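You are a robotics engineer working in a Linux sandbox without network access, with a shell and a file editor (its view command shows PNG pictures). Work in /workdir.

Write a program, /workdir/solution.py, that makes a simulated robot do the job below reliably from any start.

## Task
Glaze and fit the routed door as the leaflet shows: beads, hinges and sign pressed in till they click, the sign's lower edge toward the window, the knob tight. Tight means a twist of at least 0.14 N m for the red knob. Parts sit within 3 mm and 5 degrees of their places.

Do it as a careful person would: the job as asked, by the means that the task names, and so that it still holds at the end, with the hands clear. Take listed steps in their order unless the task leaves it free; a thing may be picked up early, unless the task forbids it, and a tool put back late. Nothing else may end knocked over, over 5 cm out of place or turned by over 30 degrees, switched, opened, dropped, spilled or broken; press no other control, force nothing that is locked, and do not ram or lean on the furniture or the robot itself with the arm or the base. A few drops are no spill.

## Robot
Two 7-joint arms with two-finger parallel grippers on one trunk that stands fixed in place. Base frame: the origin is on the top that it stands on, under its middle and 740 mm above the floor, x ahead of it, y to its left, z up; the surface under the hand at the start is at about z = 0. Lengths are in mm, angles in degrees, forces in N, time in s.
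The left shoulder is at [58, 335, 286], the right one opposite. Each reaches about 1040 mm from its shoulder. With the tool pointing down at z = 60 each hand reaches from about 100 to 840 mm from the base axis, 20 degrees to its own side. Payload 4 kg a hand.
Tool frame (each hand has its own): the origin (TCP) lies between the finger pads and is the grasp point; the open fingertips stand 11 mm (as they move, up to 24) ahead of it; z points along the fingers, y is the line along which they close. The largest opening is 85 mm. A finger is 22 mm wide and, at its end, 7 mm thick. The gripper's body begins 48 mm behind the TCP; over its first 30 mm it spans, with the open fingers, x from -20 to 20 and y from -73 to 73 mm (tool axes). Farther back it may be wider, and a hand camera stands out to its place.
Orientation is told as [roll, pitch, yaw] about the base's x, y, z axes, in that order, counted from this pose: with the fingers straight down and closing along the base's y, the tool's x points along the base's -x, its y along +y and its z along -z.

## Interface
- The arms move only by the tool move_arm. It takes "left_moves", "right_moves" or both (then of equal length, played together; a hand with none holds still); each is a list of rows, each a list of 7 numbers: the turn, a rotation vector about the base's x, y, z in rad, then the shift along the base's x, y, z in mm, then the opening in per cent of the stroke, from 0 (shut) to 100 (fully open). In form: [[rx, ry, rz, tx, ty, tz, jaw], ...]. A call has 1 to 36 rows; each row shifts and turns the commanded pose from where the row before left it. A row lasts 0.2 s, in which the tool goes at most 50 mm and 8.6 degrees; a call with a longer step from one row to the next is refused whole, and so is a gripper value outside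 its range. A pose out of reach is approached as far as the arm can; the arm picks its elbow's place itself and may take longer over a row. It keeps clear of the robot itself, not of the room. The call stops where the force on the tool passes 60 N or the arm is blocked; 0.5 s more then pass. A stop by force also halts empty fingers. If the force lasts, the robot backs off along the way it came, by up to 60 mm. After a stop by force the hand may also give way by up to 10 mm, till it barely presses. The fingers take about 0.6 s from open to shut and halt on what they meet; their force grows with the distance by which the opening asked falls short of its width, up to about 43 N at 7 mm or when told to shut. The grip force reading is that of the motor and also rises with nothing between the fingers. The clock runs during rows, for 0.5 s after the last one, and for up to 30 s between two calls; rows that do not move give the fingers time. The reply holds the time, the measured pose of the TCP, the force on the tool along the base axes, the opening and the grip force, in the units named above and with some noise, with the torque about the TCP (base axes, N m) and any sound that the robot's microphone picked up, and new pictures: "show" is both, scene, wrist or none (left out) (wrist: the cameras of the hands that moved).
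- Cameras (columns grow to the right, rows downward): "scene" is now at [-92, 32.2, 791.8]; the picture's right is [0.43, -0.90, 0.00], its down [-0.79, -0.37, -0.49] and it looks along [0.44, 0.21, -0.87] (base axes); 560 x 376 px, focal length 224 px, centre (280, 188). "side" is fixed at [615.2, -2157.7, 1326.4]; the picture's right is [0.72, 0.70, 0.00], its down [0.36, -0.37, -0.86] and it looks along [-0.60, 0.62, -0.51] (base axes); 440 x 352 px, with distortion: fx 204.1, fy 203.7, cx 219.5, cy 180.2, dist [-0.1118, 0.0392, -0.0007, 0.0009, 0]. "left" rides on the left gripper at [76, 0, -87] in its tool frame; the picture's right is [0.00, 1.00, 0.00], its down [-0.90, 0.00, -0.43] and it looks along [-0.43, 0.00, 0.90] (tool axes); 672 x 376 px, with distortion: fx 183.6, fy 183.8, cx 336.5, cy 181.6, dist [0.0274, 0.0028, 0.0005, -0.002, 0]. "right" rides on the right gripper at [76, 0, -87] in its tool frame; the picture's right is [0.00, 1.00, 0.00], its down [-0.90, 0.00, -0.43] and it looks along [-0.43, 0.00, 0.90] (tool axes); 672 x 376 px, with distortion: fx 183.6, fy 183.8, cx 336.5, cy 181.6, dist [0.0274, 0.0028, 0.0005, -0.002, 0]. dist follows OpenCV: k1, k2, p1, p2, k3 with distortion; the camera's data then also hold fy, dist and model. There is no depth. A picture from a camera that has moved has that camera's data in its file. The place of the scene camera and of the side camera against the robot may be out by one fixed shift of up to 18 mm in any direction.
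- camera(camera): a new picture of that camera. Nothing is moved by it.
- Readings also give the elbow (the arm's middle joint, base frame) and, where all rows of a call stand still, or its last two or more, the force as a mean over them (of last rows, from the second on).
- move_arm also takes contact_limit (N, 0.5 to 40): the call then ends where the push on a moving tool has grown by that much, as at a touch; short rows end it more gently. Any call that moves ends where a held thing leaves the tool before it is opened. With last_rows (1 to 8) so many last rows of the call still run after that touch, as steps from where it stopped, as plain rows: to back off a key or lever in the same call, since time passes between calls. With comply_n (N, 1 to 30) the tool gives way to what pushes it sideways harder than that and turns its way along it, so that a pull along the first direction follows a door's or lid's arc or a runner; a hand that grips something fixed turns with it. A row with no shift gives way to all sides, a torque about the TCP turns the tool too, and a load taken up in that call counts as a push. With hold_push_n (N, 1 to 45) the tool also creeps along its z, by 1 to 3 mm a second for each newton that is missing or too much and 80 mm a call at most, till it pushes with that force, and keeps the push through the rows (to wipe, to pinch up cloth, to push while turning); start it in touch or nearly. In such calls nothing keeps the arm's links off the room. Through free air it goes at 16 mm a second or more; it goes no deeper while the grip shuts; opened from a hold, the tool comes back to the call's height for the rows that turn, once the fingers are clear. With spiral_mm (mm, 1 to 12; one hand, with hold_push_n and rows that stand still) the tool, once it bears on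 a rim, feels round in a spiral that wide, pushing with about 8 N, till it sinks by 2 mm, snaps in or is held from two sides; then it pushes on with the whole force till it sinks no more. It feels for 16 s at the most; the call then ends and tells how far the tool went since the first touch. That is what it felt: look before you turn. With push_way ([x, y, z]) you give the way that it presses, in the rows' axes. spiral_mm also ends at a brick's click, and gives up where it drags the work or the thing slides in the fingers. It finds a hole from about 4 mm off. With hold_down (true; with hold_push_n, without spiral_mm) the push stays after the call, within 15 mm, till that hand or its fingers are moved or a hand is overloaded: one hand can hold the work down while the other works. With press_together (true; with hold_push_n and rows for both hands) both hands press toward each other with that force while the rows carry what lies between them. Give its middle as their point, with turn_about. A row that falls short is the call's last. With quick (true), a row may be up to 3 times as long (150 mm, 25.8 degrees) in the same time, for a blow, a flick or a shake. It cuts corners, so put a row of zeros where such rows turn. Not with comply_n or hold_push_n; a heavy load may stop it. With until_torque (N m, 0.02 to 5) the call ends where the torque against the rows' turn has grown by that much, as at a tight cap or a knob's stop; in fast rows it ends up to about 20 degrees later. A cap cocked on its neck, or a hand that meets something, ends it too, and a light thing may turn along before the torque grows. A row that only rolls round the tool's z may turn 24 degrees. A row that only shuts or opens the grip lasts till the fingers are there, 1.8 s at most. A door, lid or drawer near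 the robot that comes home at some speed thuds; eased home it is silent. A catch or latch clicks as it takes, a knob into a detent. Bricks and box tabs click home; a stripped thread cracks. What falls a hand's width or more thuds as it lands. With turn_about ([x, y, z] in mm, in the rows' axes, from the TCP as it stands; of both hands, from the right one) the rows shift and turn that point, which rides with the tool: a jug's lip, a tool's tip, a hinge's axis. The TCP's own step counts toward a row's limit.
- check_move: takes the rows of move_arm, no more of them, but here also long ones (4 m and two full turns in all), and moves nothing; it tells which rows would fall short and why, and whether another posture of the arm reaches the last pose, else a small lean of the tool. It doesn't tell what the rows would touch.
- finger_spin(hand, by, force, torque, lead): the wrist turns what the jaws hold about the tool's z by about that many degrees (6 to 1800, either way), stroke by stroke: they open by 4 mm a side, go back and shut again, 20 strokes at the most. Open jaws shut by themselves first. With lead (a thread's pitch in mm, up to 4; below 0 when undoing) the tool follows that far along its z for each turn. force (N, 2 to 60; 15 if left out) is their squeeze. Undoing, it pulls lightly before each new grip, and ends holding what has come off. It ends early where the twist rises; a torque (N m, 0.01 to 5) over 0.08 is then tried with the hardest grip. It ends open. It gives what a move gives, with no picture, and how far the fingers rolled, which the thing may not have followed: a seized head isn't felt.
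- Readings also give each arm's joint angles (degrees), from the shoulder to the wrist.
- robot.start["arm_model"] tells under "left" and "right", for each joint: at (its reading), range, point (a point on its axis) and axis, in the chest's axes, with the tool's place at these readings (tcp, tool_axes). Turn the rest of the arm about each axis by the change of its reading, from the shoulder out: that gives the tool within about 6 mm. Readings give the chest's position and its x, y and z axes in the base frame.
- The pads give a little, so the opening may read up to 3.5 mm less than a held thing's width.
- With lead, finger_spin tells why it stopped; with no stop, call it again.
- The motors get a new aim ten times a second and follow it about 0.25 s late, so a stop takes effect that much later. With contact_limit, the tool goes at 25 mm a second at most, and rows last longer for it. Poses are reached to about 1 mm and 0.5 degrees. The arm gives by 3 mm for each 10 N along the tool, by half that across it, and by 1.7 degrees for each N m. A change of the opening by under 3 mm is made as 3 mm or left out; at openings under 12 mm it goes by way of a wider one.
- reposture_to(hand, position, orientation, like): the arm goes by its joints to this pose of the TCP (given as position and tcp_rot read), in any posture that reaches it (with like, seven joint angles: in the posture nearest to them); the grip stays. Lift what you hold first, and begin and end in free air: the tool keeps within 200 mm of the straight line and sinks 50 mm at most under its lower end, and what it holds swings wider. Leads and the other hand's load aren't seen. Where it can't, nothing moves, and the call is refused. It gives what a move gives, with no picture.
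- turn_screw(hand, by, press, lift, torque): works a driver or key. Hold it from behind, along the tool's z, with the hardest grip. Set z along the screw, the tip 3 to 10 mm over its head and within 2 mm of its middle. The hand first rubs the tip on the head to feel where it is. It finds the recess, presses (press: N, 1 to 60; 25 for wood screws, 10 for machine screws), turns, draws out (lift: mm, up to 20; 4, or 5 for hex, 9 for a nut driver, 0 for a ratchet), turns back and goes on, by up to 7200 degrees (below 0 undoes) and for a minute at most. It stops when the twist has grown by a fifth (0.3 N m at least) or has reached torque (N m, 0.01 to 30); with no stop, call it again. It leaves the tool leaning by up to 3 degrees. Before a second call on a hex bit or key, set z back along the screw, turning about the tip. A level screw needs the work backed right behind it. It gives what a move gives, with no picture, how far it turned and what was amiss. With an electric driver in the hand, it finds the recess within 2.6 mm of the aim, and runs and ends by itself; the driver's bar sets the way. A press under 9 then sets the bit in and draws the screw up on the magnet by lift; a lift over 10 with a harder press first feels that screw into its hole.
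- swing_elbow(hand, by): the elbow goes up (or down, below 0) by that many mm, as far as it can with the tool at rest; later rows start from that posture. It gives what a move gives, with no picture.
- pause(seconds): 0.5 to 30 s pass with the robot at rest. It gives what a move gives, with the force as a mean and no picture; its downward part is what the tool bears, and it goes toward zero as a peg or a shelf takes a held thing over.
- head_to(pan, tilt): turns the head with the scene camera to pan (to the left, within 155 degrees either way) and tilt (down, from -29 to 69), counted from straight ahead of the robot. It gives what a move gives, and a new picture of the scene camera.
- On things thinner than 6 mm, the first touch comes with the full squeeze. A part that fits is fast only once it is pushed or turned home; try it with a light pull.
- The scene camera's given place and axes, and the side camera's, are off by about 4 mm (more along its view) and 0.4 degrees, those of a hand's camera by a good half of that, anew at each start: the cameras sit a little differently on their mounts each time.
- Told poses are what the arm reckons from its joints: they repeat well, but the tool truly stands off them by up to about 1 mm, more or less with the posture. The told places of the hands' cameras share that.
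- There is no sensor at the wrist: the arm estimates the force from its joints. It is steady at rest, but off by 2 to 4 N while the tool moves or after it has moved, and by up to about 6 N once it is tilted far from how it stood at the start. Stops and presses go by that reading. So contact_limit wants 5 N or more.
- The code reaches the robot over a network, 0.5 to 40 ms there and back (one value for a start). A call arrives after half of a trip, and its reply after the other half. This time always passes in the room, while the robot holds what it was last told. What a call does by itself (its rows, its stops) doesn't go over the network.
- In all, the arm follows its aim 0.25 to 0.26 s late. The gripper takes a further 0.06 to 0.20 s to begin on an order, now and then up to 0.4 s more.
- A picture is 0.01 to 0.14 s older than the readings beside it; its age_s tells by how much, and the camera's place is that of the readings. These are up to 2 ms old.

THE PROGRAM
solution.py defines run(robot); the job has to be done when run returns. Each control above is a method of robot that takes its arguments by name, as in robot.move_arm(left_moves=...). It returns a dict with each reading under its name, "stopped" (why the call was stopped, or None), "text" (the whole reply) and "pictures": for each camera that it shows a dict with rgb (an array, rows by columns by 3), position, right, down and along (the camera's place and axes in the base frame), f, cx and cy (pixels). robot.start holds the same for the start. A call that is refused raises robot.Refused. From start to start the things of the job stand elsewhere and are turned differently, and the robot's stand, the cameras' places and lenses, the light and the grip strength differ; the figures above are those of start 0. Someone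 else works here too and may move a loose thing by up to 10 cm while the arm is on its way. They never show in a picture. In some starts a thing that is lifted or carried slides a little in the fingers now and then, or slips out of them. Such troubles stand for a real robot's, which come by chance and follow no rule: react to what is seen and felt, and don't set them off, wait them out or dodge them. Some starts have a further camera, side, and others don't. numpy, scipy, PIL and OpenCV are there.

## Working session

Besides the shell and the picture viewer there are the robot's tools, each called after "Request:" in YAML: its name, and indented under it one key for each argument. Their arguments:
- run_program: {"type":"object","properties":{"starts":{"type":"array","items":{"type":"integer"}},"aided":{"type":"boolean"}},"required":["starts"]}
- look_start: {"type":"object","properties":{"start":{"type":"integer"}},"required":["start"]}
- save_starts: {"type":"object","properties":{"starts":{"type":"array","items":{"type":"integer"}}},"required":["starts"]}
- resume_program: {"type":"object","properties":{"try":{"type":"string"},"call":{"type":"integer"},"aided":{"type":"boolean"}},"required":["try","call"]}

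Start 0 reads:
time_s: 0.0
left_position: [441.9, 610.4, 303.0]
left_tcp_rot: [0.0, -0.1, 0.0]
left_contact_force: [0.0, 0.0, 0.0]
left_moment: [0.0, 0.0, 0.0]
left_grip_width: 85.1
left_grasp_force: 0.0
left_joint angles: [-18.8, 24.0, 27.4, 78.8, -11.0, 79.8, -133.8]
left_elbow: [223.2, 392.1, 668.9]
right_position: [373.8, 42.0, 294.5]
right_tcp_rot: [0.1, 0.0, 0.0]
right_contact_force: [0.0, 0.0, 0.0]
right_moment: [0.0, 0.0, 0.0]
right_grip_width: 85.1
right_grasp_force: 0.1
right_joint angles: [52.3, 25.0, 4.1, 76.5, -1.8, 78.5, 131.9]
right_elbow: [173.1, -191.9, 666.9]
chest position: [-0.0, 0.0, 285.7]
chest axes: [[1.0, -0.0004, 0.0], [0.0004, 1.0, 0.0], [0.0, 0.0, 1.0]]
head pan, tilt: [25.3, 60.7]
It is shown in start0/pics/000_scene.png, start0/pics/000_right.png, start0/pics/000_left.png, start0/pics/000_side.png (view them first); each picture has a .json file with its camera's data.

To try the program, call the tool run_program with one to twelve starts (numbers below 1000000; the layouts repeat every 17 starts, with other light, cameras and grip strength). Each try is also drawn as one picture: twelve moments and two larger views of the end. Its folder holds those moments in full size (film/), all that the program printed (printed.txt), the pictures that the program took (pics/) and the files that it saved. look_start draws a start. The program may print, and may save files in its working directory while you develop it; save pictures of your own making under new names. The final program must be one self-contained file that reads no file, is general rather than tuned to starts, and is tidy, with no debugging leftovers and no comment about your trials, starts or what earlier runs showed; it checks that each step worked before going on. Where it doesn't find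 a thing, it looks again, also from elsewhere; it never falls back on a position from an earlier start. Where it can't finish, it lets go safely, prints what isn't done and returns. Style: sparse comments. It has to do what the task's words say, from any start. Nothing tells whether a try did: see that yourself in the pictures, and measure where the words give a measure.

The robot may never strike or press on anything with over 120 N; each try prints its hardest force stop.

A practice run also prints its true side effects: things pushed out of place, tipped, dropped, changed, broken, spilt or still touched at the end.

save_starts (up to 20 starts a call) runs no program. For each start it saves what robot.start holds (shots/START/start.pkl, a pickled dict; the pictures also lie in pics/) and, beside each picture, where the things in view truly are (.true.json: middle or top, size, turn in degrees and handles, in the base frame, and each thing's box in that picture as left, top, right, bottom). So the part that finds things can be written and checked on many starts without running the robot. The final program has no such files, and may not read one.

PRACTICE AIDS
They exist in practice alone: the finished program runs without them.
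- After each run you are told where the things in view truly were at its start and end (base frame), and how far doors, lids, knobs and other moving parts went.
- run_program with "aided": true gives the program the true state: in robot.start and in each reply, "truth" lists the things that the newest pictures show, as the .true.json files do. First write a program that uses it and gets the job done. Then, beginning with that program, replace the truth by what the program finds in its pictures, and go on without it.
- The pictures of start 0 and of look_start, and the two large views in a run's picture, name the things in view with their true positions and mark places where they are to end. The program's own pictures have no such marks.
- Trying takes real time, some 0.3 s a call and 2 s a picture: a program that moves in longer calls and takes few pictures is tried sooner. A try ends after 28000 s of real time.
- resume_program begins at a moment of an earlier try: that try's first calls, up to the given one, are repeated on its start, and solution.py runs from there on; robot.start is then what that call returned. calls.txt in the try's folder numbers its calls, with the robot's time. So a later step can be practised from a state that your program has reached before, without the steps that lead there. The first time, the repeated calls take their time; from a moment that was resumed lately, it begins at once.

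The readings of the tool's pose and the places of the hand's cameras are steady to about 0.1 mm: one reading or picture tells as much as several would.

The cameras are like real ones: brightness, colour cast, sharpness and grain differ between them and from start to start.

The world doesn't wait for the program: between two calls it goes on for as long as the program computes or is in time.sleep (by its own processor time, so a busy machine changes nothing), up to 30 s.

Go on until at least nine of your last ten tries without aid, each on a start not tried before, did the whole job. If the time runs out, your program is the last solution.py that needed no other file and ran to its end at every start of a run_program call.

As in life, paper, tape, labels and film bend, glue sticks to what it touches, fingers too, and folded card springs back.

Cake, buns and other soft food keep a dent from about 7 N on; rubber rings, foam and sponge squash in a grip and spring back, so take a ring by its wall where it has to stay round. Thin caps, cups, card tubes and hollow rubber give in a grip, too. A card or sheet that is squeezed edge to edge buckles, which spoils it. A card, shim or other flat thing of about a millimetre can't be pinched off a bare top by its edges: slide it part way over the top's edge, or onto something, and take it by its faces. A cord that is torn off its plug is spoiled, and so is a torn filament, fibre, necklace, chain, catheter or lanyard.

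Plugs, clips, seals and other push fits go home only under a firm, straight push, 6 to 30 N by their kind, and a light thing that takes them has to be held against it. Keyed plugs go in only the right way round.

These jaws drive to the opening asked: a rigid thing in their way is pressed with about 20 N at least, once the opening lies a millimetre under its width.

```bash
cd /workdir; ls -laR . | head -50; nproc; free -g; python3 -c "import cv2, scipy, numpy; print(cv2.__version__, scipy.__version__, numpy.__version__)"
```

```text
.:
total 16
drwxr-xr-x  4 agent agent 4096 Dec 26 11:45 .
drwxr-xr-x 22 root  root  4096 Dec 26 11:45 ..
drwxr-xr-x  2 agent agent 4096 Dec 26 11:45 pics
drwxr-xr-x  3 agent agent 4096 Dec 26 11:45 start0

./pics:
total 8
drwxr-xr-x 2 agent agent 4096 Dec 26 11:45 .
drwxr-xr-x 4 agent agent 4096 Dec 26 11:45 ..

./start0:
total 12
drwxr-xr-x 3 agent agent 4096 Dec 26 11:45 .
drwxr-xr-x 4 agent agent 4096 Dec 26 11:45 ..
drwxr-xr-x 2 agent agent 4096 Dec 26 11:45 pics

./start0/pics:
total 1276
drwxr-xr-x 2 agent agent   4096 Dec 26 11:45 .
drwxr-xr-x 3 agent agent   4096 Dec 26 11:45 ..
-rw-r--r-- 1 agent agent    265 Jan  1  1970 000_left.json
-rw-r--r-- 1 agent agent 292380 Jan  1  1970 000_left.png
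-rw-r--r-- 1 agent agent    266 Jan  1  1970 000_right.json
-rw-r--r-- 1 agent agent 342172 Jan  1  1970 000_right.png
-rw-r--r-- 1 agent agent    194 Jan  1  1970 000_scene.json
-rw-r--r-- 1 agent agent 369098 Jan  1  1970 000_scene.png
-rw-r--r-- 1 agent agent    275 Jan  1  1970 000_side.json
-rw-r--r-- 1 agent agent 266608 Jan  1  1970 000_side.png
2
               total        used        free      shared  buff/cache   available
Mem:               3           0           3           0           0           3
Swap:              0           0           0
4.12.0 1.16.1 2.3.5
```

View /workdir/start0/pics/000_scene.png

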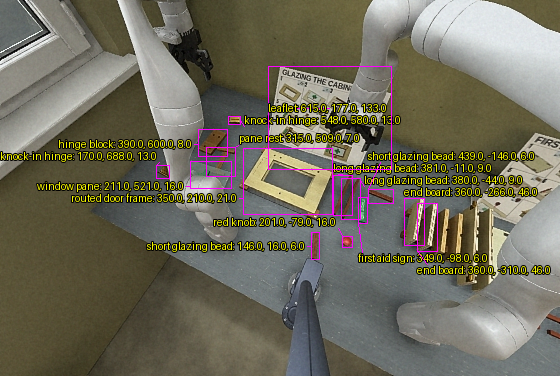

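View /workdir/start0/pics/000_right.png

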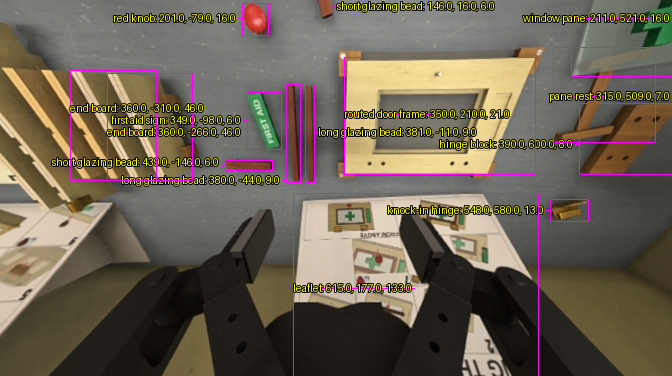

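View /workdir/start0/pics/000_left.png

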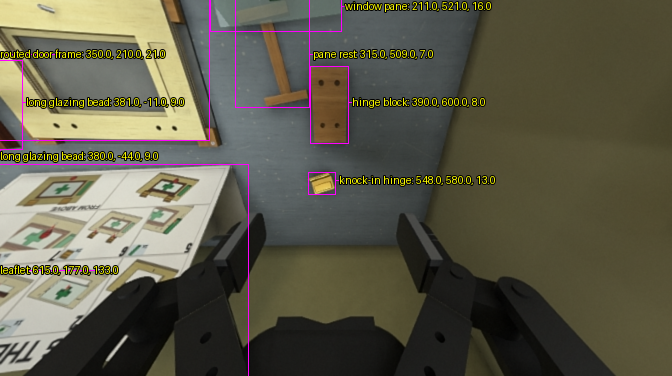

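View /workdir/start0/pics/000_side.png

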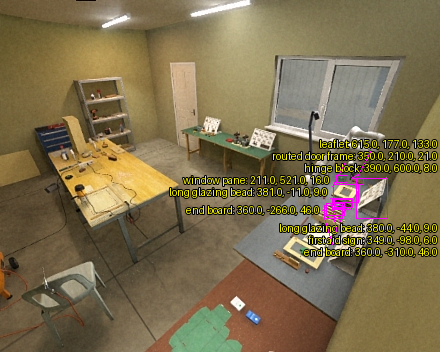

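Request:
save_starts:
  starts: [0,1,2,3,4,5,6,7,8,9,10,11,12,13,14,15,16]

```text
shots/0: start.pkl, pics/000_scene.true.json, pics/000_right.true.json, pics/000_left.true.json, pics/000_side.true.json
shots/1: start.pkl, pics/000_scene.true.json, pics/000_right.true.json, pics/000_left.true.json, pics/000_side.true.json
shots/2: start.pkl, pics/000_scene.true.json, pics/000_right.true.json, pics/000_left.true.json, pics/000_side.true.json
shots/3: start.pkl, pics/000_scene.true.json, pics/000_right.true.json, pics/000_left.true.json, pics/000_side.true.json
shots/4: start.pkl, pics/000_scene.true.json, pics/000_right.true.json, pics/000_left.true.json, pics/000_side.true.json
shots/5: start.pkl, pics/000_scene.true.json, pics/000_right.true.json, pics/000_left.true.json, pics/000_side.true.json
shots/6: start.pkl, pics/000_scene.true.json, pics/000_right.true.json, pics/000_left.true.json, pics/000_side.true.json
shots/7: start.pkl, pics/000_scene.true.json, pics/000_right.true.json, pics/000_left.true.json, pics/000_side.true.json
shots/8: start.pkl, pics/000_scene.true.json, pics/000_right.true.json, pics/000_left.true.json, pics/000_side.true.json
shots/9: start.pkl, pics/000_scene.true.json, pics/000_right.true.json, pics/000_left.true.json, pics/000_side.true.json
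shots/10: start.pkl, pics/000_scene.true.json, pics/000_right.true.json, pics/000_left.true.json, pics/000_side.true.json
shots/11: start.pkl, pics/000_scene.true.json, pics/000_right.true.json, pics/000_left.true.json, pics/000_side.true.json
shots/12: start.pkl, pics/000_scene.true.json, pics/000_right.true.json, pics/000_left.true.json, pics/000_side.true.json
shots/13: start.pkl, pics/000_scene.true.json, pics/000_right.true.json, pics/000_left.true.json, pics/000_side.true.json
shots/14: start.pkl, pics/000_scene.true.json, pics/000_right.true.json, pics/000_left.true.json, pics/000_side.true.json
shots/15: start.pkl, pics/000_scene.true.json, pics/000_right.true.json, pics/000_left.true.json, pics/000_side.true.json
shots/16: start.pkl, pics/000_scene.true.json, pics/000_right.true.json, pics/000_left.true.json, pics/000_side.true.json
```

```bash
cd /workdir; cat start0/pics/*.json; ls -R shots | head -40
```

```text
{"position": [366.1, 610.2, 390.6], "right": [0.0, 1.0, 0.0012], "down": [0.9014, -0.0005, 0.4329], "along": [0.4329, 0.0011, -0.9014], "f": 183.6, "cx": 336.5, "cy": 181.6, "fy": 183.8, "dist": [0.0274, 0.0028, 0.0005, -0.002, 0], "model": "radial", "age_s": 0.05}{"position": [298.2, 42.2, 381.9], "right": [-0.0, 1.0, 0.0017], "down": [0.9025, -0.0007, 0.4307], "along": [0.4307, 0.0015, -0.9025], "f": 183.6, "cx": 336.5, "cy": 181.6, "fy": 183.8, "dist": [0.0274, 0.0028, 0.0005, -0.002, 0], "model": "radial", "age_s": 0.036}{"position": [-92.0, 32.2, 791.8], "right": [0.4277, -0.9039, 0.0], "down": [-0.7886, -0.3731, -0.4888], "along": [0.4419, 0.2091, -0.8724], "f": 223.6, "cx": 280.0, "cy": 188.0, "age_s": 0.036}{"position": [615.2, -2157.7, 1326.4], "right": [0.7179, 0.6962, 0.0], "down": [0.3582, -0.3693, -0.8575], "along": [-0.597, 0.6156, -0.5145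], "f": 204.1, "cx": 219.5, "cy": 180.2, "fy": 203.7, "dist": [-0.1118, 0.0392, -0.0007, 0.0009, 0], "model": "radial", "age_s": 0.078}shots:
0
1
10
11
12
13
14
15
16
2
3
4
5
6
7
8
9

shots/0:
pics
start.pkl

shots/0/pics:
000_left.json
000_left.png
000_left.true.json
000_right.json
000_right.png
000_right.true.json
000_scene.json
000_scene.png
000_scene.true.json
000_side.json
000_side.png
000_side.true.json

shots/1:
pics
start.pkl
```

```bash
cd /workdir; cat shots/0/pics/000_scene.true.json; echo; cat shots/0/pics/000_right.true.json; echo; python3 -c "
import pickle
d=pickle.load(open('shots/0/start.pkl','rb'))
for k,v in d.items():
    if k=='pictures':
        for c,p in v.items(): print(c,{a:(b if a!='rgb' else b.shape) for a,b in p.items()})
    else: print(k,repr(v))
"
```

```text
{"time_s": 0.0, "things": [{"name": "window pane", "centre": [211.0, 521.0, 16.0], "size": [188.0, 114.0, 15.0], "yaw": -84.0, "tilt": 9, "foot_top_z": [0.0, 33.0], "box": [190, 161, 231, 188]}, {"name": "long glazing bead", "centre": [381.0, -11.0, 9.0], "size": [189.0, 11.0, 17.0], "yaw": -2.0, "tilt": 0, "foot_top_z": [0.0, 17.0], "box": [333, 175, 352, 215]}, {"name": "long glazing bead", "centre": [380.0, -44.0, 9.0], "size": [189.0, 11.0, 17.0], "yaw": -2.0, "tilt": 0, "foot_top_z": [0.0, 17.0], "box": [341, 178, 360, 219]}, {"name": "short glazing bead", "centre": [439.0, -146.0, 6.0], "size": [11.0, 92.0, 17.0], "yaw": -2.0, "tilt": 90, "foot_top_z": [0.0, 11.0], "box": [368, 189, 393, 203]}, {"name": "short glazing bead", "centre": [146.0, 16.0, 6.0], "size": [11.0, 92.0, 17.0], "yaw": -74.0, "tilt": 90, "foot_top_z": [0.0, 11.0], "box": [311, 232, 319, 259]}, {"name": "first aid sign", "centre": [349.0, -98.0, 6.0], "size": [26.0, 100.0, 12.0], "yaw": 102.0, "tilt": 0, "foot_top_z":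 [0.0, 12.0], "box": [358, 197, 367, 223]}, {"name": "knock-in hinge", "centre": [170.0, 688.0, 13.0], "size": [48.0, 39.0, 34.0], "yaw": 86.0, "tilt": 25, "foot_top_z": [-11.0, 37.0], "box": [156, 165, 169, 178]}, {"name": "knock-in hinge", "centre": [548.0, 580.0, 13.0], "size": [48.0, 39.0, 34.0], "yaw": 109.0, "tilt": 25, "foot_top_z": [-11.0, 37.0], "box": [228, 116, 240, 124]}, {"name": "red knob", "centre": [201.0, -79.0, 16.0], "size": [32.0, 32.0, 31.0], "yaw": -100.0, "tilt": 0, "foot_top_z": [0.0, 31.0], "box": [342, 236, 352, 247]}, {"name": "hinge block", "centre": [390.0, 600.0, 8.0], "size": [64.0, 130.0, 16.0], "yaw": -90.0, "tilt": 0, "foot_top_z": [0.0, 16.0], "box": [198, 129, 227, 156]}, {"name": "routed door frame", "centre": [350.0, 210.0, 21.0], "size": [300.0, 200.0, 30.0], "yaw": -90.0, "tilt": 0, "foot_top_z": [6.0, 36.0], "box": [243, 148, 332, 214]}, {"name": "pane rest", "centre": [315.0, 509.0, 7.0], "size": [134.0, 80.0, 14.0], "yaw": 11.0, "tilt": 0, "foot_top_z": [0.0, 14.0], "box": [206, 147, 235, 176]}, {"name": "leaflet", "centre": [615.0, 177.0, 133.0], "size": [420.0, 193.0, 265.0], "yaw": -87.0, "tilt": 0, "foot_top_z": [0.0, 265.0], "box": [268, 66, 391, 169]}, {"name": "end board", "centre": [360.0, -266.0, 46.0], "size": [12.0, 163.0, 66.0], "yaw": -90.0, "tilt": 0, "foot_top_z": [13.0, 79.0], "box": [404, 198, 424, 245]}, {"name": "end board", "centre": [360.0, -310.0, 46.0], "size": [12.0, 163.0, 66.0], "yaw": -90.0, "tilt": 0, "foot_top_z": [13.0, 79.0], "box": [417, 203, 437, 251]}]}
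{"time_s": 0.0, "things": [{"name": "window pane", "centre": [211.0, 521.0, 16.0], "size": [188.0, 114.0, 15.0], "yaw": -84.0, "tilt": 9, "foot_top_z": [0.0, 33.0], "box": [571, -39, 728, 76]}, {"name": "long glazing bead", "centre": [381.0, -11.0, 9.0], "size": [189.0, 11.0, 17.0], "yaw": -2.0, "tilt": 0, "foot_top_z": [0.0, 17.0], "box": [305, 85, 314, 182]}, {"name": "long glazing bead", "centre": [380.0, -44.0, 9.0], "size": [189.0, 11.0, 17.0], "yaw": -2.0, "tilt": 0, "foot_top_z": [0.0, 17.0], "box": [286, 84, 300, 182]}, {"name": "short glazing bead", "centre": [439.0, -146.0, 6.0], "size": [11.0, 92.0, 17.0], "yaw": -2.0, "tilt": 90, "foot_top_z": [0.0, 11.0], "box": [225, 160, 272, 170]}, {"name": "short glazing bead", "centre": [146.0, 16.0, 6.0], "size": [11.0, 92.0, 17.0], "yaw": -74.0, "tilt": 90, "foot_top_z": [0.0, 11.0], "box": [315, -14, 333, 19]}, {"name": "first aid sign", "centre": [349.0, -98.0, 6.0], "size": [26.0, 100.0, 12.0], "yaw": 102.0, "tilt": 0, "foot_top_z": [0.0, 12.0], "box": [247, 92, 281, 149]}, {"name": "knock-in hinge", "centre": [170.0, 688.0, 13.0], "size": [48.0, 39.0, 34.0], "yaw": 86.0, "tilt": 25, "foot_top_z": [-11.0, 37.0]}, {"name": "knock-in hinge", "centre": [548.0, 580.0, 13.0], "size": [48.0, 39.0, 34.0], "yaw": 109.0, "tilt": 25, "foot_top_z": [-11.0, 37.0], "box": [550, 199, 588, 221]}, {"name": "red knob", "centre": [201.0, -79.0, 16.0], "size": [32.0, 32.0, 31.0], "yaw": -100.0, "tilt": 0, "foot_top_z": [0.0, 31.0], "box": [242, 3, 268, 35]}, {"name": "hinge block", "centre": [390.0, 600.0, 8.0], "size": [64.0, 130.0, 16.0], "yaw": -90.0, "tilt": 0, "foot_top_z": [0.0, 16.0], "box": [579, 103, 681, 174]}, {"name": "routed door frame", "centre": [350.0, 210.0, 21.0], "size": [300.0, 200.0, 30.0], "yaw": -90.0, "tilt":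 0, "foot_top_z": [6.0, 36.0], "box": [344, 57, 535, 174]}, {"name": "pane rest", "centre": [315.0, 509.0, 7.0], "size": [134.0, 80.0, 14.0], "yaw": 11.0, "tilt": 0, "foot_top_z": [0.0, 14.0], "box": [553, 47, 655, 142]}, {"name": "leaflet", "centre": [615.0, 177.0, 133.0], "size": [420.0, 193.0, 265.0], "yaw": -87.0, "tilt": 0, "foot_top_z": [0.0, 265.0], "box": [293, 193, 538, 384]}, {"name": "end board", "centre": [360.0, -266.0, 46.0], "size": [12.0, 163.0, 66.0], "yaw": -90.0, "tilt": 0, "foot_top_z": [13.0, 79.0], "box": [107, 73, 192, 180]}, {"name": "end board", "centre": [360.0, -310.0, 46.0], "size": [12.0, 163.0, 66.0], "yaw": -90.0, "tilt": 0, "foot_top_z": [13.0, 79.0], "box": [70, 70, 156, 180]}]}
stopped None
text 'time_s: 0.0\nleft_position: [441.9, 610.4, 303.0]\nleft_tcp_rot: [0.0, -0.1, 0.0]\nleft_contact_force: [0.0, 0.0, 0.0]\nleft_moment: [0.0, 0.0, 0.0]\nleft_grip_width: 85.1\nleft_grasp_force: 0.0\nleft_joint angles: [-18.8, 24.0, 27.4, 78.8, -11.0, 79.8, -133.8]\nleft_elbow: [223.2, 392.1, 668.9]\nright_position: [373.8, 42.0, 294.5]\nright_tcp_rot: [0.1, 0.0, 0.0]\nright_contact_force: [0.0, 0.0, 0.0]\nright_moment: [0.0, 0.0, 0.0]\nright_grip_width: 85.1\nright_grasp_force: 0.1\nright_joint angles: [52.3, 25.0, 4.1, 76.5, -1.8, 78.5, 131.9]\nright_elbow: [173.1, -191.9, 666.9]\nchest position: [-0.0, 0.0, 285.7]\nchest axes: [[1.0, -0.0004, 0.0], [0.0004, 1.0, 0.0], [0.0, 0.0, 1.0]]\nhead pan, tilt: [25.3, 60.7]'
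time_s 0.0
left_position [441.9, 610.4, 303.0]
left_tcp_rot [0.0, -0.1, 0.0]
left_contact_force [0.0, 0.0, 0.0]
left_moment [0.0, 0.0, 0.0]
left_grip_width 85.1
left_grasp_force 0.0
left_joint angles [-18.8, 24.0, 27.4, 78.8, -11.0, 79.8, -133.8]
left_elbow [223.2, 392.1, 668.9]
right_position [373.8, 42.0, 294.5]
right_tcp_rot [0.1, 0.0, 0.0]
right_contact_force [0.0, 0.0, 0.0]
right_moment [0.0, 0.0, 0.0]
right_grip_width 85.1
right_grasp_force 0.1
right_joint angles [52.3, 25.0, 4.1, 76.5, -1.8, 78.5, 131.9]
right_elbow [173.1, -191.9, 666.9]
chest position [-0.0, 0.0, 285.7]
chest axes [[1.0, -0.0004, 0.0], [0.0004, 1.0, 0.0], [0.0, 0.0, 1.0]]
head pan, tilt [25.3, 60.7]
scene {'position': array([-92. ,  32.2, 791.8]), 'right': array([ 0.4277, -0.9039,  0.    ]), 'down': array([-0.7886, -0.3731, -0.4888]), 'along': array([ 0.4419,  0.2091, -0.8724]), 'f': 223.6, 'cx': 280.0, 'cy': 188.0, 'age_s': 0.036, 'rgb': (376, 560, 3)}
right {'position': array([298.2,  42.2, 381.9]), 'right': array([-0.    ,  1.    ,  0.0017]), 'down': array([ 9.025e-01, -7.000e-04,  4.307e-01]), 'along': array([ 0.4307,  0.0015, -0.9025]), 'f': 183.6, 'cx': 336.5, 'cy': 181.6, 'fy': 183.8, 'dist': array([ 0.0274,  0.0028,  0.0005, -0.002 ,  0.    ]), 'model': 'radial', 'age_s': 0.036, 'rgb': (376, 672, 3)}
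left {'position': array([366.1, 610.2, 390.6]), 'right': array([0.    , 1.    , 0.0012]), 'down': array([ 9.014e-01, -5.000e-04,  4.329e-01]), 'along': array([ 0.4329,  0.0011, -0.9014]), 'f': 183.6, 'cx': 336.5, 'cy': 181.6, 'fy': 183.8, 'dist': array([ 0.0274,  0.0028,  0.0005, -0.002 ,  0.    ]), 'model': 'radial', 'age_s': 0.05, 'rgb': (376, 672, 3)}
side {'position': array([  615.2, -2157.7,  1326.4]), 'right': array([0.7179, 0.6962, 0.    ]), 'down': array([ 0.3582, -0.3693, -0.8575]), 'along': array([-0.597 ,  0.6156, -0.5145]), 'f': 204.1, 'cx': 219.5, 'cy': 180.2, 'fy': 203.7, 'dist': array([-0.1118,  0.0392, -0.0007,  0.0009,  0.    ]), 'model': 'radial', 'age_s': 0.078, 'rgb': (352, 440, 3)}
arm_model {'left': {'at': [-18.85, 23.99, 27.43, 78.77, -11.02, 79.77, -133.85], 'range': [[-175.0, 175.0], [-126.0, 126.0], [-175.0, 175.0], [2.0, 145.0], [-175.0, 175.0], [-117.0, 117.0], [-175.0, 175.0]], 'point': [[60.0, 330.0, -128.3], [58.3, 335.1, 0.0], [137.1, 368.8, 192.2], [222.5, 391.9, 383.3], [368.9, 535.4, 345.4], [441.3, 610.5, 326.7], [441.7, 610.5, 159.3]], 'axis': [[0.0, 0.0, -1.0], [-0.3231, 0.9464, 0.0], [0.3847, 0.1313, 0.9136], [-0.685, 0.7041, 0.1873], [0.6817, 0.7101, -0.1761], [-0.7215, 0.6924, -0.001], [0.0018, 0.0004, -1.0]], 'slides': [False, False, False, False, False, False, False], 'tcp': [441.9, 610.5, 17.2], 'tool_axes': [[-1.0, -0.0005, -0.0018], [-0.0005, 1.0, 0.0004], [0.0018, 0.0004, -1.0]]}, 'right': {'at': [52.26, 25.04, 4.11, 76.47, -1.84, 78.53, 131.86], 'range': [[-175.0, 175.0], [-126.0, 126.0], [-175.0, 175.0], [2.0, 145.0], [-175.0, 175.0], [-117.0, 117.0], [-175.0, 175.0]], 'point': [[60.0, -330.0, -128.3], [64.3, -333.3, 0.0], [123.8, -266.8, 190.6], [173.5, -192.1, 381.0], [305.0, -35.7, 339.5], [374.1, 41.8, 318.4], [373.8,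 42.1, 151.0]], 'axis': [[0.0, 0.0, 1.0], [-0.7908, 0.6121, 0.0], [-0.2591, -0.3348, -0.906], [-0.749, 0.6618, -0.0304], [-0.6535, -0.7304, 0.1985], [-0.7451, 0.6669, 0.0011], [0.0006, -0.001, 1.0]], 'slides': [False, False, False, False, False, False, False], 'tcp': [373.7, 42.3, 8.9], 'tool_axes': [[-1.0, -0.0005, 0.0006], [-0.0005, 1.0, 0.001], [-0.0006, 0.001, -1.0]]}}
```

```bash
cd /workdir; mkdir -p v; python3 -c "
import pickle,json,numpy as np,cv2
for s in range(17):
    d=pickle.load(open(f'shots/{s}/start.pkl','rb'))
    T={}
    for c in ['scene','left','right','side']:
        try: t=json.load(open(f'shots/{s}/pics/000_{c}.true.json'))
        except: continue
        for th in t['things']: T[(th['name'],tuple(th['centre']))]=th
    print('---',s,d['left_position'],d['right_position'],d['head pan, tilt'],list(d['pictures']), d['chest position'])
    for k in sorted(T): 
        th=T[k]; print('   ',th['name'],th['centre'],th['size'],th['yaw'],th['tilt'])
"
```

```text
--- 0 [441.9, 610.4, 303.0] [373.8, 42.0, 294.5] [25.3, 60.7] ['scene', 'right', 'left', 'side'] [-0.0, 0.0, 285.7]
    end board [360.0, -310.0, 46.0] [12.0, 163.0, 66.0] -90.0 0
    end board [360.0, -266.0, 46.0] [12.0, 163.0, 66.0] -90.0 0
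    first aid sign [349.0, -98.0, 6.0] [26.0, 100.0, 12.0] 102.0 0
    hinge block [390.0, 600.0, 8.0] [64.0, 130.0, 16.0] -90.0 0
    knock-in hinge [170.0, 688.0, 13.0] [48.0, 39.0, 34.0] 86.0 25
    knock-in hinge [548.0, 580.0, 13.0] [48.0, 39.0, 34.0] 109.0 25
    leaflet [615.0, 177.0, 133.0] [420.0, 193.0, 265.0] -87.0 0
    long glazing bead [380.0, -44.0, 9.0] [189.0, 11.0, 17.0] -2.0 0
    long glazing bead [381.0, -11.0, 9.0] [189.0, 11.0, 17.0] -2.0 0
    pane rest [315.0, 509.0, 7.0] [134.0, 80.0, 14.0] 11.0 0
    red knob [201.0, -79.0, 16.0] [32.0, 32.0, 31.0] -100.0 0
    routed door frame [350.0, 210.0, 21.0] [300.0, 200.0, 30.0] -90.0 0
    short glazing bead [146.0, 16.0, 6.0] [11.0, 92.0, 17.0] -74.0 90
    short glazing bead [439.0, -146.0, 6.0] [11.0, 92.0, 17.0] -2.0 90
    window pane [211.0, 521.0, 16.0] [188.0, 114.0, 15.0] -84.0 9Traceback (most recent call last):
  File "<string>", line 10, in <module>
    print('---',s,d['left_position'],d['right_position'],d['head pan, tilt'],list(d['pictures']), d['chest position'])
                                                         ~^^^^^^^^^^^^^^^^^^
KeyError: 'head pan, tilt'
```

```bash
cd /workdir; mkdir -p v; python3 -c "
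import pickle,json,numpy as np,cv2
for s in range(17):
    d=pickle.load(open(f'shots/{s}/start.pkl','rb'))
    T={}
    for c in ['scene','left','right','side']:
        try: t=json.load(open(f'shots/{s}/pics/000_{c}.true.json'))
        except: continue
        for th in t['things']: T[(th['name'],tuple(th['centre']))]=th
    print('---',s,d['left_position'],d['right_position'],d.get('head pan, tilt'),list(d['pictures']), d.get('chest position'))
    for k in sorted(T): 
        th=T[k]; print('   ',th['name'],[int(x) for x in th['centre']],[int(x) for x in th['size']],th['yaw'],th['tilt'])
"
```

```text
--- 0 [441.9, 610.4, 303.0] [373.8, 42.0, 294.5] [25.3, 60.7] ['scene', 'right', 'left', 'side'] [-0.0, 0.0, 285.7]
    end board [360, -310, 46] [12, 163, 66] -90.0 0
    end board [360, -266, 46] [12, 163, 66] -90.0 0
    first aid sign [349, -98, 6] [26, 100, 12] 102.0 0
    hinge block [390, 600, 8] [64, 130, 16] -90.0 0
    knock-in hinge [170, 688, 13] [48, 39, 34] 86.0 25
    knock-in hinge [548, 580, 13] [48, 39, 34] 109.0 25
    leaflet [615, 177, 133] [420, 193, 265] -87.0 0
    long glazing bead [380, -44, 9] [189, 11, 17] -2.0 0
    long glazing bead [381, -11, 9] [189, 11, 17] -2.0 0
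    pane rest [315, 509, 7] [134, 80, 14] 11.0 0
    red knob [201, -79, 16] [32, 32, 31] -100.0 0
    routed door frame [350, 210, 21] [300, 200, 30] -90.0 0
    short glazing bead [146, 16, 6] [11, 92, 17] -74.0 90
    short glazing bead [439, -146, 6] [11, 92, 17] -2.0 90
    window pane [211, 521, 16] [188, 114, 15] -84.0 9
--- 1 [416.4, 596.8, 310.6] [499.3, -335.2, 244.5] None ['scene', 'right', 'left', 'side'] [-0.1, 0.0, 285.7]
    board stand [260, -276, 15] [256, 112, 30] -90.0 0
    end board [260, -210, 46] [12, 163, 66] -90.0 0
    grooved shelf [260, -298, 42] [12, 163, 58] -90.0 0
    grooved shelf [260, -254, 42] [12, 163, 58] -90.0 0
    hinge block [290, 700, 8] [64, 130, 16] -90.0 0
    hinge side [260, -335, 47] [280, 26, 89] 180.0 0
    knock-in hinge [298, 547, 13] [48, 39, 34] -106.0 25
    knock-in hinge [376, 580, 13] [48, 39, 34] 125.0 25
    leaflet [529, -580, 133] [420, 193, 265] -90.0 0
    long glazing bead [246, 120, 9] [189, 11, 17] 2.0 0
    long glazing bead [289, 61, 9] [189, 11, 17] -2.0 0
    plain side [260, -386, 41] [280, 12, 77] 180.0 0
    red knob [375, -137, 16] [32, 32, 31] 95.0 0
    short glazing bead [245, -38, 6] [11, 92, 17] -59.0 90
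    short glazing bead [470, 0, 6] [11, 92, 17] -171.0 90
    window pane [115, 583, 22] [188, 114, 15] 6.0 0
--- 2 [427.9, 458.4, 251.5] [373.5, 47.4, 352.1] None ['scene', 'right', 'left', 'side'] [-0.0, 0.1, 285.9]
    end board [360, -266, 46] [12, 163, 66] -90.0 0
    first aid sign [359, -150, 6] [26, 100, 12] 168.0 0
    hinge block [386, 584, 8] [64, 130, 16] -86.0 0
    knock-in hinge [349, 628, 20] [48, 39, 34] -128.0 11
    knock-in hinge [436, 465, 13] [48, 39, 34] 81.0 25
    leaflet [630, 178, 133] [420, 193, 265] -91.0 0
    long glazing bead [390, -36, 9] [189, 11, 17] 0.0 0
    long glazing bead [395, 0, 9] [189, 11, 17] -4.0 0
    pane rest [300, 463, 7] [134, 80, 14] 3.0 0
    routed door frame [350, 210, 21] [300, 200, 30] -90.0 0
    short glazing bead [214, -143, 6] [11, 92, 17] -158.0 90
    short glazing bead [460, -171, 6] [11, 92, 17] 106.0 90
    window pane [300, 463, 22] [188, 114, 15] 3.0 0
--- 3 [478.5, 522.1, 335.8] [374.5, 29.4, 255.9] None ['scene', 'right', 'left', 'side'] [-0.1, -0.1, 285.8]
    end board [360, -210, 46] [12, 163, 66] -90.0 0
    end board [360, -166, 46] [12, 163, 66] -90.0 0
    first aid sign [208, 92, 6] [26, 100, 12] -172.0 0
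    grooved shelf [360, -254, 42] [12, 163, 58] -90.0 0
    hinge block [390, 700, 8] [64, 130, 16] -90.0 0
    knock-in hinge [280, 751, 13] [48, 39, 34] -143.0 25
    knock-in hinge [565, 658, 13] [48, 39, 34] 20.0 25
    leaflet [604, 321, 133] [420, 193, 265] -90.0 0
    long glazing bead [356, 1, 9] [189, 11, 17] 10.0 0
    long glazing bead [364, 99, 9] [189, 11, 17] -6.0 0
    pane rest [294, 575, 7] [134, 80, 14] 22.0 0
    red knob [193, -42, 16] [32, 32, 31] 118.0 0
    routed door frame [350, 310, 21] [300, 200, 30] -90.0 0
    short glazing bead [279, -77, 6] [11, 92, 17] 121.0 90
    short glazing bead [488, 8, 6] [11, 92, 17] -2.0 90
    window pane [173, 585, 16] [188, 114, 15] -66.0 8
--- 4 [441.6, 426.8, 267.7] [375.9, 12.8, 260.8] None ['scene', 'right', 'left', 'side'] [-0.1, 0.1, 285.9]
    end board [310, -360, 46] [12, 163, 66] -90.0 0
    end board [310, -316, 46] [12, 163, 66] -90.0 0
    first aid sign [131, 246, 6] [26, 100, 12] 179.0 0
    hinge block [340, 550, 8] [64, 130, 16] -90.0 0
    knock-in hinge [537, 572, 13] [48, 39, 34] 65.0 25
    knock-in hinge [554, 431, 13] [48, 39, 34] -104.0 25
    leaflet [564, 61, 133] [420, 193, 265] -87.0 0
    long glazing bead [303, -60, 9] [189, 11, 17] -1.0 0
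    long glazing bead [307, -111, 9] [189, 11, 17] -1.0 0
    pane rest [284, 412, 7] [134, 80, 14] -11.0 0
    routed door frame [300, 160, 21] [300, 200, 30] -90.0 0
    short glazing bead [309, -220, 6] [11, 92, 17] -129.0 90
    window pane [284, 412, 22] [188, 114, 15] -11.0 0
--- 5 [435.7, 460.0, 340.0] [373.4, 47.0, 339.5] [33.8, 61.4] ['scene', 'right', 'left', 'side'] [-0.1, -0.1, 285.9]
    end board [360, -210, 46] [12, 163, 66] -90.0 0
    end board [360, -166, 46] [12, 163, 66] -90.0 0
    first aid sign [423, 73, 6] [26, 100, 12] 112.0 0
    grooved shelf [360, -254, 42] [12, 163, 58] -90.0 0
    hinge block [390, 700, 8] [64, 130, 16] -90.0 0
    knock-in hinge [214, 736, 13] [48, 39, 34] 154.0 25
    knock-in hinge [487, 592, 13] [48, 39, 34] 88.0 25
    leaflet [613, 290, 133] [420, 193, 265] -86.0 0
    long glazing bead [124, 86, 6] [189, 11, 17] -79.0 90
    long glazing bead [178, 350, 6] [189, 11, 17] -97.0 90
    pane rest [316, 576, 7] [134, 80, 14] 6.0 0
    red knob [230, -18, 16] [32, 32, 31] 158.0 0
    routed door frame [350, 310, 21] [300, 200, 30] -90.0 0
    short glazing bead [308, 14, 6] [11, 92, 17] -6.0 90
    short glazing bead [419, -56, 6] [11, 92, 17] 83.0 90
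    window pane [250, 552, 21] [188, 114, 15] -172.0 8
--- 6 [430.9, 330.9, 349.6] [372.9, -53.4, 296.6] None ['scene', 'right', 'left', 'side'] [-0.0, -0.1, 286.1]
    end board [360, -310, 46] [12, 163, 66] -90.0 0
    end board [360, -266, 46] [12, 163, 66] -90.0 0
    first aid sign [191, 0, 6] [26, 100, 12] -46.0 0
    grooved shelf [360, -398, 42] [12, 163, 58] -90.0 0
    grooved shelf [360, -354, 42] [12, 163, 58] -90.0 0
    knock-in hinge [423, 427, 13] [48, 39, 34] 177.0 25
    knock-in hinge [502, 472, 13] [48, 39, 34] 127.0 25
    leaflet [612, 161, 133] [420, 193, 265] -93.0 0
    long glazing bead [360, -34, 9] [189, 11, 17] -8.0 0
    long glazing bead [371, 20, 9] [189, 11, 17] -1.0 0
    pane rest [284, 473, 7] [134, 80, 14] 5.0 0
    red knob [281, -163, 16] [32, 32, 31] -101.0 0
    routed door frame [350, 210, 21] [300, 200, 30] -90.0 0
    short glazing bead [377, -126, 6] [11, 92, 17] -158.0 90
    short glazing bead [599, -99, 6] [11, 92, 17] -102.0 90
    window pane [192, 440, 18] [188, 114, 15] 177.0 6
--- 7 [506.5, 473.1, 262.6] [536.8, -84.7, 285.1] [17.5, 67.7] ['scene', 'right', 'left', 'side'] [0.2, 0.2, 285.9]
    end board [310, -360, 46] [12, 163, 66] -90.0 0
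    end board [310, -316, 46] [12, 163, 66] -90.0 0
    first aid sign [322, -188, 6] [26, 100, 12] -32.0 0
    hinge block [254, 564, 8] [64, 130, 16] -90.0 0
    knock-in hinge [571, 506, 13] [48, 39, 34] 111.0 25
    leaflet [537, 195, 133] [420, 193, 265] -90.0 0
    long glazing bead [236, -53, 6] [189, 11, 17] -9.0 90
    long glazing bead [463, -97, 6] [189, 11, 17] 177.0 90
    pane rest [352, 426, 7] [134, 80, 14] 7.0 0
    red knob [95, -155, 16] [32, 32, 31] 129.0 0
    routed door frame [300, 160, 21] [300, 200, 30] -90.0 0
    short glazing bead [168, -233, 6] [11, 92, 17] -126.0 90
    short glazing bead [477, -247, 6] [11, 92, 17] 114.0 90
    window pane [231, 429, 17] [188, 114, 15] 4.0 6
--- 8 [461.1, 424.8, 275.2] [372.7, -45.0, 306.6] None ['scene', 'right', 'left', 'side'] [0.0, 0.1, 285.9]
    end board [360, -310, 46] [12, 163, 66] -90.0 0
    end board [360, -266, 46] [12, 163, 66] -90.0 0
    first aid sign [137, -15, 6] [26, 100, 12] -140.0 0
    grooved shelf [360, -354, 42] [12, 163, 58] -90.0 0
    hinge block [390, 600, 8] [64, 130, 16] -90.0 0
    knock-in hinge [275, 595, 13] [48, 39, 34] 63.0 25
    knock-in hinge [471, 410, 13] [48, 39, 34] 157.0 25
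    leaflet [615, 154, 133] [420, 193, 265] -93.0 0
    long glazing bead [345, 13, 9] [189, 11, 17] -2.0 0
    long glazing bead [386, -46, 9] [189, 11, 17] 9.0 0
    pane rest [295, 477, 7] [134, 80, 14] 13.0 0
    red knob [378, -167, 16] [32, 32, 31] -145.0 0
    routed door frame [350, 210, 21] [300, 200, 30] -90.0 0
    short glazing bead [375, -108, 6] [11, 92, 17] 75.0 90
    short glazing bead [501, -187, 6] [11, 92, 17] 52.0 90
    window pane [273, 454, 22] [188, 114, 15] -171.0 0
--- 9 [438.3, 460.6, 251.5] [376.0, -12.5, 312.2] None ['scene', 'right', 'left', 'side'] [-0.0, -0.0, 285.9]
    end board [310, -360, 46] [12, 163, 66] -90.0 0
    end board [310, -316, 46] [12, 163, 66] -90.0 0
    hinge block [340, 550, 8] [64, 130, 16] -90.0 0
    knock-in hinge [456, 569, 13] [48, 39, 34] -164.0 25
    leaflet [555, 111, 133] [420, 193, 265] -87.0 0
    long glazing bead [307, -44, 9] [189, 11, 17] -5.0 0
    long glazing bead [330, -100, 9] [189, 11, 17] 0.0 0
    pane rest [301, 433, 7] [134, 80, 14] 21.0 0
    red knob [423, -145, 16] [32, 32, 31] 139.0 0
    routed door frame [300, 160, 21] [300, 200, 30] -90.0 0
    short glazing bead [160, -125, 6] [11, 92, 17] 68.0 90
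    short glazing bead [341, -182, 6] [11, 92, 17] -137.0 90
    window pane [277, 408, 22] [188, 114, 15] -170.0 0
--- 10 [427.3, 451.1, 326.4] [369.8, 70.4, 354.8] None ['scene', 'right', 'left', 'side'] [-0.1, -0.1, 285.8]
    first aid sign [275, -65, 6] [26, 100, 12] -150.0 0
    hinge block [455, 635, 8] [64, 130, 16] -79.0 0
    knock-in hinge [339, 594, 13] [48, 39, 34] 11.0 25
    knock-in hinge [536, 638, 19] [48, 39, 34] 94.0 50
    leaflet [616, 256, 133] [420, 193, 265] -86.0 0
    long glazing bead [177, 287, 6] [189, 11, 17] 80.0 90
    long glazing bead [286, 29, 6] [189, 11, 17] -176.0 90
    pane rest [343, 481, 7] [134, 80, 14] -2.0 0
    red knob [168, -143, 16] [32, 32, 31] 33.0 0
    routed door frame [350, 210, 21] [300, 200, 30] -90.0 0
    short glazing bead [421, -64, 6] [11, 92, 17] -41.0 90
    short glazing bead [475, -188, 6] [11, 92, 17] 82.0 90
    window pane [343, 481, 22] [188, 114, 15] -2.0 0
--- 11 [444.8, 429.7, 302.4] [374.9, -29.1, 329.4] [17.9, 68.5] ['scene', 'right', 'left', 'side'] [-0.1, -0.1, 285.8]
    end board [360, -310, 46] [12, 163, 66] -90.0 0
    end board [360, -266, 46] [12, 163, 66] -90.0 0
    first aid sign [143, 148, 6] [26, 100, 12] 88.0 0
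    grooved shelf [360, -354, 42] [12, 163, 58] -90.0 0
    hinge block [390, 600, 8] [64, 130, 16] -90.0 0
    knock-in hinge [278, 592, 13] [48, 39, 34] -98.0 25
    knock-in hinge [447, 454, 13] [48, 39, 34] 159.0 25
    leaflet [632, 225, 133] [420, 193, 265] -90.0 0
    long glazing bead [318, -6, 9] [189, 11, 17] 11.0 0
    long glazing bead [574, -58, 6] [189, 11, 17] 164.0 90
    pane rest [333, 490, 7] [134, 80, 14] 1.0 0
    red knob [256, -183, 16] [32, 32, 31] -109.0 0
    routed door frame [350, 210, 21] [300, 200, 30] -90.0 0
    short glazing bead [419, -96, 6] [11, 92, 17] -172.0 90
    short glazing bead [556, -241, 6] [11, 92, 17] -108.0 90
    window pane [257, 462, 20] [188, 114, 15] -171.0 7
--- 12 [406.9, 489.1, 350.3] [375.6, 27.3, 254.0] [32.6, 63.9] ['scene', 'right', 'left', 'side'] [0.1, 0.1, 285.8]
    end board [260, -310, 46] [12, 163, 66] -90.0 0
    end board [260, -266, 46] [12, 163, 66] -90.0 0
    first aid sign [389, -173, 6] [26, 100, 12] 144.0 0
    hinge block [207, 643, 8] [64, 130, 16] -82.0 0
    knock-in hinge [404, 577, 13] [48, 39, 34] 129.0 25
    knock-in hinge [421, 501, 13] [48, 39, 34] 35.0 25
    leaflet [511, 213, 133] [420, 193, 265] -90.0 0
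    long glazing bead [55, -140, 6] [189, 11, 17] 87.0 90
    long glazing bead [215, -6, 6] [189, 11, 17] 177.0 90
    pane rest [255, 475, 7] [134, 80, 14] 0.0 0
    red knob [107, -92, 16] [32, 32, 31] -82.0 0
    routed door frame [250, 210, 21] [300, 200, 30] -90.0 0
    short glazing bead [355, -91, 6] [11, 92, 17] -83.0 90
    short glazing bead [387, -46, 9] [11, 92, 17] -82.0 0
    window pane [161, 697, 20] [188, 114, 15] -68.0 7
--- 13 [403.4, 622.1, 302.8] [368.9, 73.9, 326.4] None ['scene', 'right', 'left', 'side'] [0.2, -0.1, 285.9]
    end board [360, -210, 46] [12, 163, 66] -90.0 0
    end board [360, -166, 46] [12, 163, 66] -90.0 0
    first aid sign [159, 41, 6] [26, 100, 12] -57.0 0
    grooved shelf [360, -254, 42] [12, 163, 58] -90.0 0
    hinge block [390, 700, 8] [64, 130, 16] -90.0 0
    knock-in hinge [240, 685, 13] [48, 39, 34] -120.0 25
    knock-in hinge [567, 689, 13] [48, 39, 34] -152.0 25
    leaflet [600, 362, 133] [420, 193, 265] -82.0 0
    long glazing bead [342, 105, 9] [189, 11, 17] 9.0 0
    long glazing bead [454, 37, 6] [189, 11, 17] 13.0 90
    pane rest [301, 582, 7] [134, 80, 14] 0.0 0
    red knob [305, 15, 16] [32, 32, 31] -166.0 0
    routed door frame [350, 310, 21] [300, 200, 30] -90.0 0
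    short glazing bead [364, -65, 6] [11, 92, 17] 86.0 90
    short glazing bead [528, -31, 6] [11, 92, 17] -88.0 90
    window pane [301, 582, 22] [188, 114, 15] 0.0 0
--- 14 [490.3, 506.2, 337.8] [373.9, 46.4, 266.5] None ['scene', 'right', 'left', 'side'] [0.0, 0.1, 285.9]
    end board [360, -210, 46] [12, 163, 66] -90.0 0
    end board [360, -166, 46] [12, 163, 66] -90.0 0
    first aid sign [78, 114, 6] [26, 100, 12] 135.0 0
    grooved shelf [360, -254, 42] [12, 163, 58] -90.0 0
    hinge block [390, 700, 8] [64, 130, 16] -90.0 0
    knock-in hinge [181, 402, 13] [48, 39, 34] -86.0 25
    knock-in hinge [307, 827, 13] [48, 39, 34] 81.0 25
    leaflet [603, 225, 133] [420, 193, 265] -87.0 0
    long glazing bead [295, 131, 6] [189, 11, 17] -177.0 90
    long glazing bead [340, 45, 6] [189, 11, 17] -177.0 90
    pane rest [447, 551, 7] [134, 80, 14] -2.0 0
    red knob [238, -18, 16] [32, 32, 31] -86.0 0
    routed door frame [350, 310, 21] [300, 200, 30] -90.0 0
    short glazing bead [165, -82, 6] [11, 92, 17] 114.0 90
    short glazing bead [397, -33, 6] [11, 92, 17] -113.0 90
    window pane [512, 569, 21] [188, 114, 15] 177.0 0
--- 15 [435.4, 440.2, 336.8] [375.7, -15.4, 269.5] None ['scene', 'right', 'left', 'side'] [0.1, 0.1, 285.9]
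    hinge block [643, 405, 8] [64, 130, 16] -129.0 0
    knock-in hinge [482, 585, 13] [48, 39, 34] -15.0 25
    knock-in hinge [671, 539, 13] [48, 39, 34] 42.0 25
    leaflet [492, 9, 133] [420, 193, 265] -135.0 0
    long glazing bead [146, 14, 9] [189, 11, 17] -34.0 0
    long glazing bead [165, 318, 6] [189, 11, 17] 51.0 90
    pane rest [516, 368, 7] [134, 80, 14] -45.0 0
    red knob [243, -151, 16] [32, 32, 31] -19.0 0
    routed door frame [325, 184, 21] [300, 200, 30] -135.0 0
    short glazing bead [306, -206, 6] [11, 92, 17] 68.0 90
    window pane [712, 298, 16] [188, 114, 15] 33.0 8
--- 16 [489.0, 392.3, 336.3] [375.4, -21.4, 326.8] None ['scene', 'right', 'left', 'side'] [-0.1, 0.0, 285.8]
    end board [310, -360, 46] [12, 163, 66] -90.0 0
    end board [310, -316, 46] [12, 163, 66] -90.0 0
    hinge block [268, 545, 8] [64, 130, 16] -91.0 0
    knock-in hinge [414, 591, 13] [48, 39, 34] 106.0 25
    knock-in hinge [508, 573, 13] [48, 39, 34] 49.0 25
    leaflet [560, 155, 133] [420, 193, 265] -85.0 0
    long glazing bead [175, -109, 6] [189, 11, 17] 76.0 90
    long glazing bead [373, -103, 6] [189, 11, 17] -175.0 90
    pane rest [231, 420, 7] [134, 80, 14] -1.0 0
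    red knob [549, -244, 16] [32, 32, 31] -67.0 0
    routed door frame [300, 160, 21] [300, 200, 30] -90.0 0
    short glazing bead [285, -199, 6] [11, 92, 17] 164.0 90
    short glazing bead [376, -214, 6] [11, 92, 17] 69.0 90
    window pane [210, 442, 22] [188, 114, 15] -90.0 1
```

```bash
cd /workdir; python3 -c "
import pickle,json,numpy as np,cv2
ims=[]
for s in range(17):
    d=pickle.load(open(f'shots/{s}/start.pkl','rb'))
    im=d['pictures']['scene']['rgb'][:,:,::-1].copy()
    p=d['pictures']['scene']
    print(s,im.shape,p['position'],p['along'],p['f'],p.get('dist'),[ (c,d['pictures'][c]['rgb'].shape,d['pictures'][c]['f']) for c in ('left','right')])
    im=cv2.resize(im,(560,376))
    cv2.putText(im,str(s),(5,25),0,1,(0,0,255),2)
    ims.append(im)
ims.append(ims[0]*0)
cv2.imwrite('v/a.png',np.vstack([np.hstack(ims[i*3:i*3+3]) for i in range(3)]))
cv2.imwrite('v/b.png',np.vstack([np.hstack(ims[i*3:i*3+3]) for i in range(3,6)]))
"
```

```text
0 (376, 560, 3) [-92.   32.2 791.8] [ 0.4419  0.2091 -0.8724] 223.6 None [('left', (376, 672, 3), 183.6), ('right', (376, 672, 3), 183.6)]
1 (376, 560, 3) [-1942.6   586.9  1413.5] [ 0.604  -0.5527 -0.5742] 286.0 None [('left', (376, 672, 3), 183.6), ('right', (376, 672, 3), 183.6)]
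2 (376, 560, 3) [ 552.7  602.2 1529.2] [-0.3598 -0.4281 -0.829 ] 229.0 None [('left', (376, 672, 3), 183.6), ('right', (376, 672, 3), 183.6)]
3 (376, 560, 3) [ 588.5  727.6 1563.6] [-0.3848 -0.3818 -0.8403] 221.5 None [('left', (376, 672, 3), 183.6), ('right', (376, 672, 3), 183.6)]
4 (376, 560, 3) [-1765.3   585.6  1514.8] [ 0.5517 -0.557  -0.6208] 286.9 None [('left', (376, 672, 3), 183.6), ('right', (376, 672, 3), 183.6)]
5 (376, 560, 3) [-98.3  41.3 790.8] [ 0.3974  0.2659 -0.8783] 247.3 None [('left', (376, 672, 3), 183.6), ('right', (376, 672, 3), 183.6)]
6 (376, 560, 3) [  390.  -2424.9  1229.3] [-0.5294  0.6963 -0.4847] 281.0 None [('left', (376, 672, 3), 183.6), ('right', (376, 672, 3), 183.6)]
7 (376, 560, 3) [-98.4  19.5 783.2] [ 0.3617  0.1139 -0.9253] 247.7 None [('left', (376, 672, 3), 183.6), ('right', (376, 672, 3), 183.6)]
8 (376, 560, 3) [-1530.7   649.6  1594.4] [ 0.4485 -0.5365 -0.7149] 296.8 None [('left', (376, 672, 3), 183.6), ('right', (376, 672, 3), 183.6)]
9 (376, 560, 3) [-2154.3 -2679.5   814.4] [ 0.5433  0.7132 -0.4429] 428.4 None [('left', (376, 672, 3), 183.6), ('right', (376, 672, 3), 183.6)]
10 (376, 560, 3) [-1832.2   684.2  1373.6] [ 0.5945 -0.5778 -0.5592] 286.9 None [('left', (376, 672, 3), 183.6), ('right', (376, 672, 3), 183.6)]
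11 (376, 560, 3) [-99.8  19.5 782.3] [ 0.3485  0.1124 -0.9306] 215.5 None [('left', (376, 672, 3), 183.6), ('right', (376, 672, 3), 183.6)]
12 (376, 560, 3) [-100.6   38.   787.7] [ 0.3707  0.2367 -0.8981] 276.8 None [('left', (376, 672, 3), 183.6), ('right', (376, 672, 3), 183.6)]
13 (376, 560, 3) [ 606.1  812.8 1401.3] [-0.3519 -0.4546 -0.8182] 217.7 None [('left', (376, 672, 3), 183.6), ('right', (376, 672, 3), 183.6)]
14 (376, 560, 3) [  457.8 -1976.5  1588.7] [-0.5221  0.5644 -0.6394] 285.2 None [('left', (376, 672, 3), 183.6), ('right', (376, 672, 3), 183.6)]
15 (376, 560, 3) [-2680.4  -425.9  1438.2] [ 0.5316  0.2739 -0.8015] 220.4 None [('left', (376, 672, 3), 183.6), ('right', (376, 672, 3), 183.6)]
16 (376, 560, 3) [  152.  -2798.   1516.1] [-0.4107  0.7269 -0.5504] 348.4 None [('left', (376, 672, 3), 183.6), ('right', (376, 672, 3), 183.6)]
```

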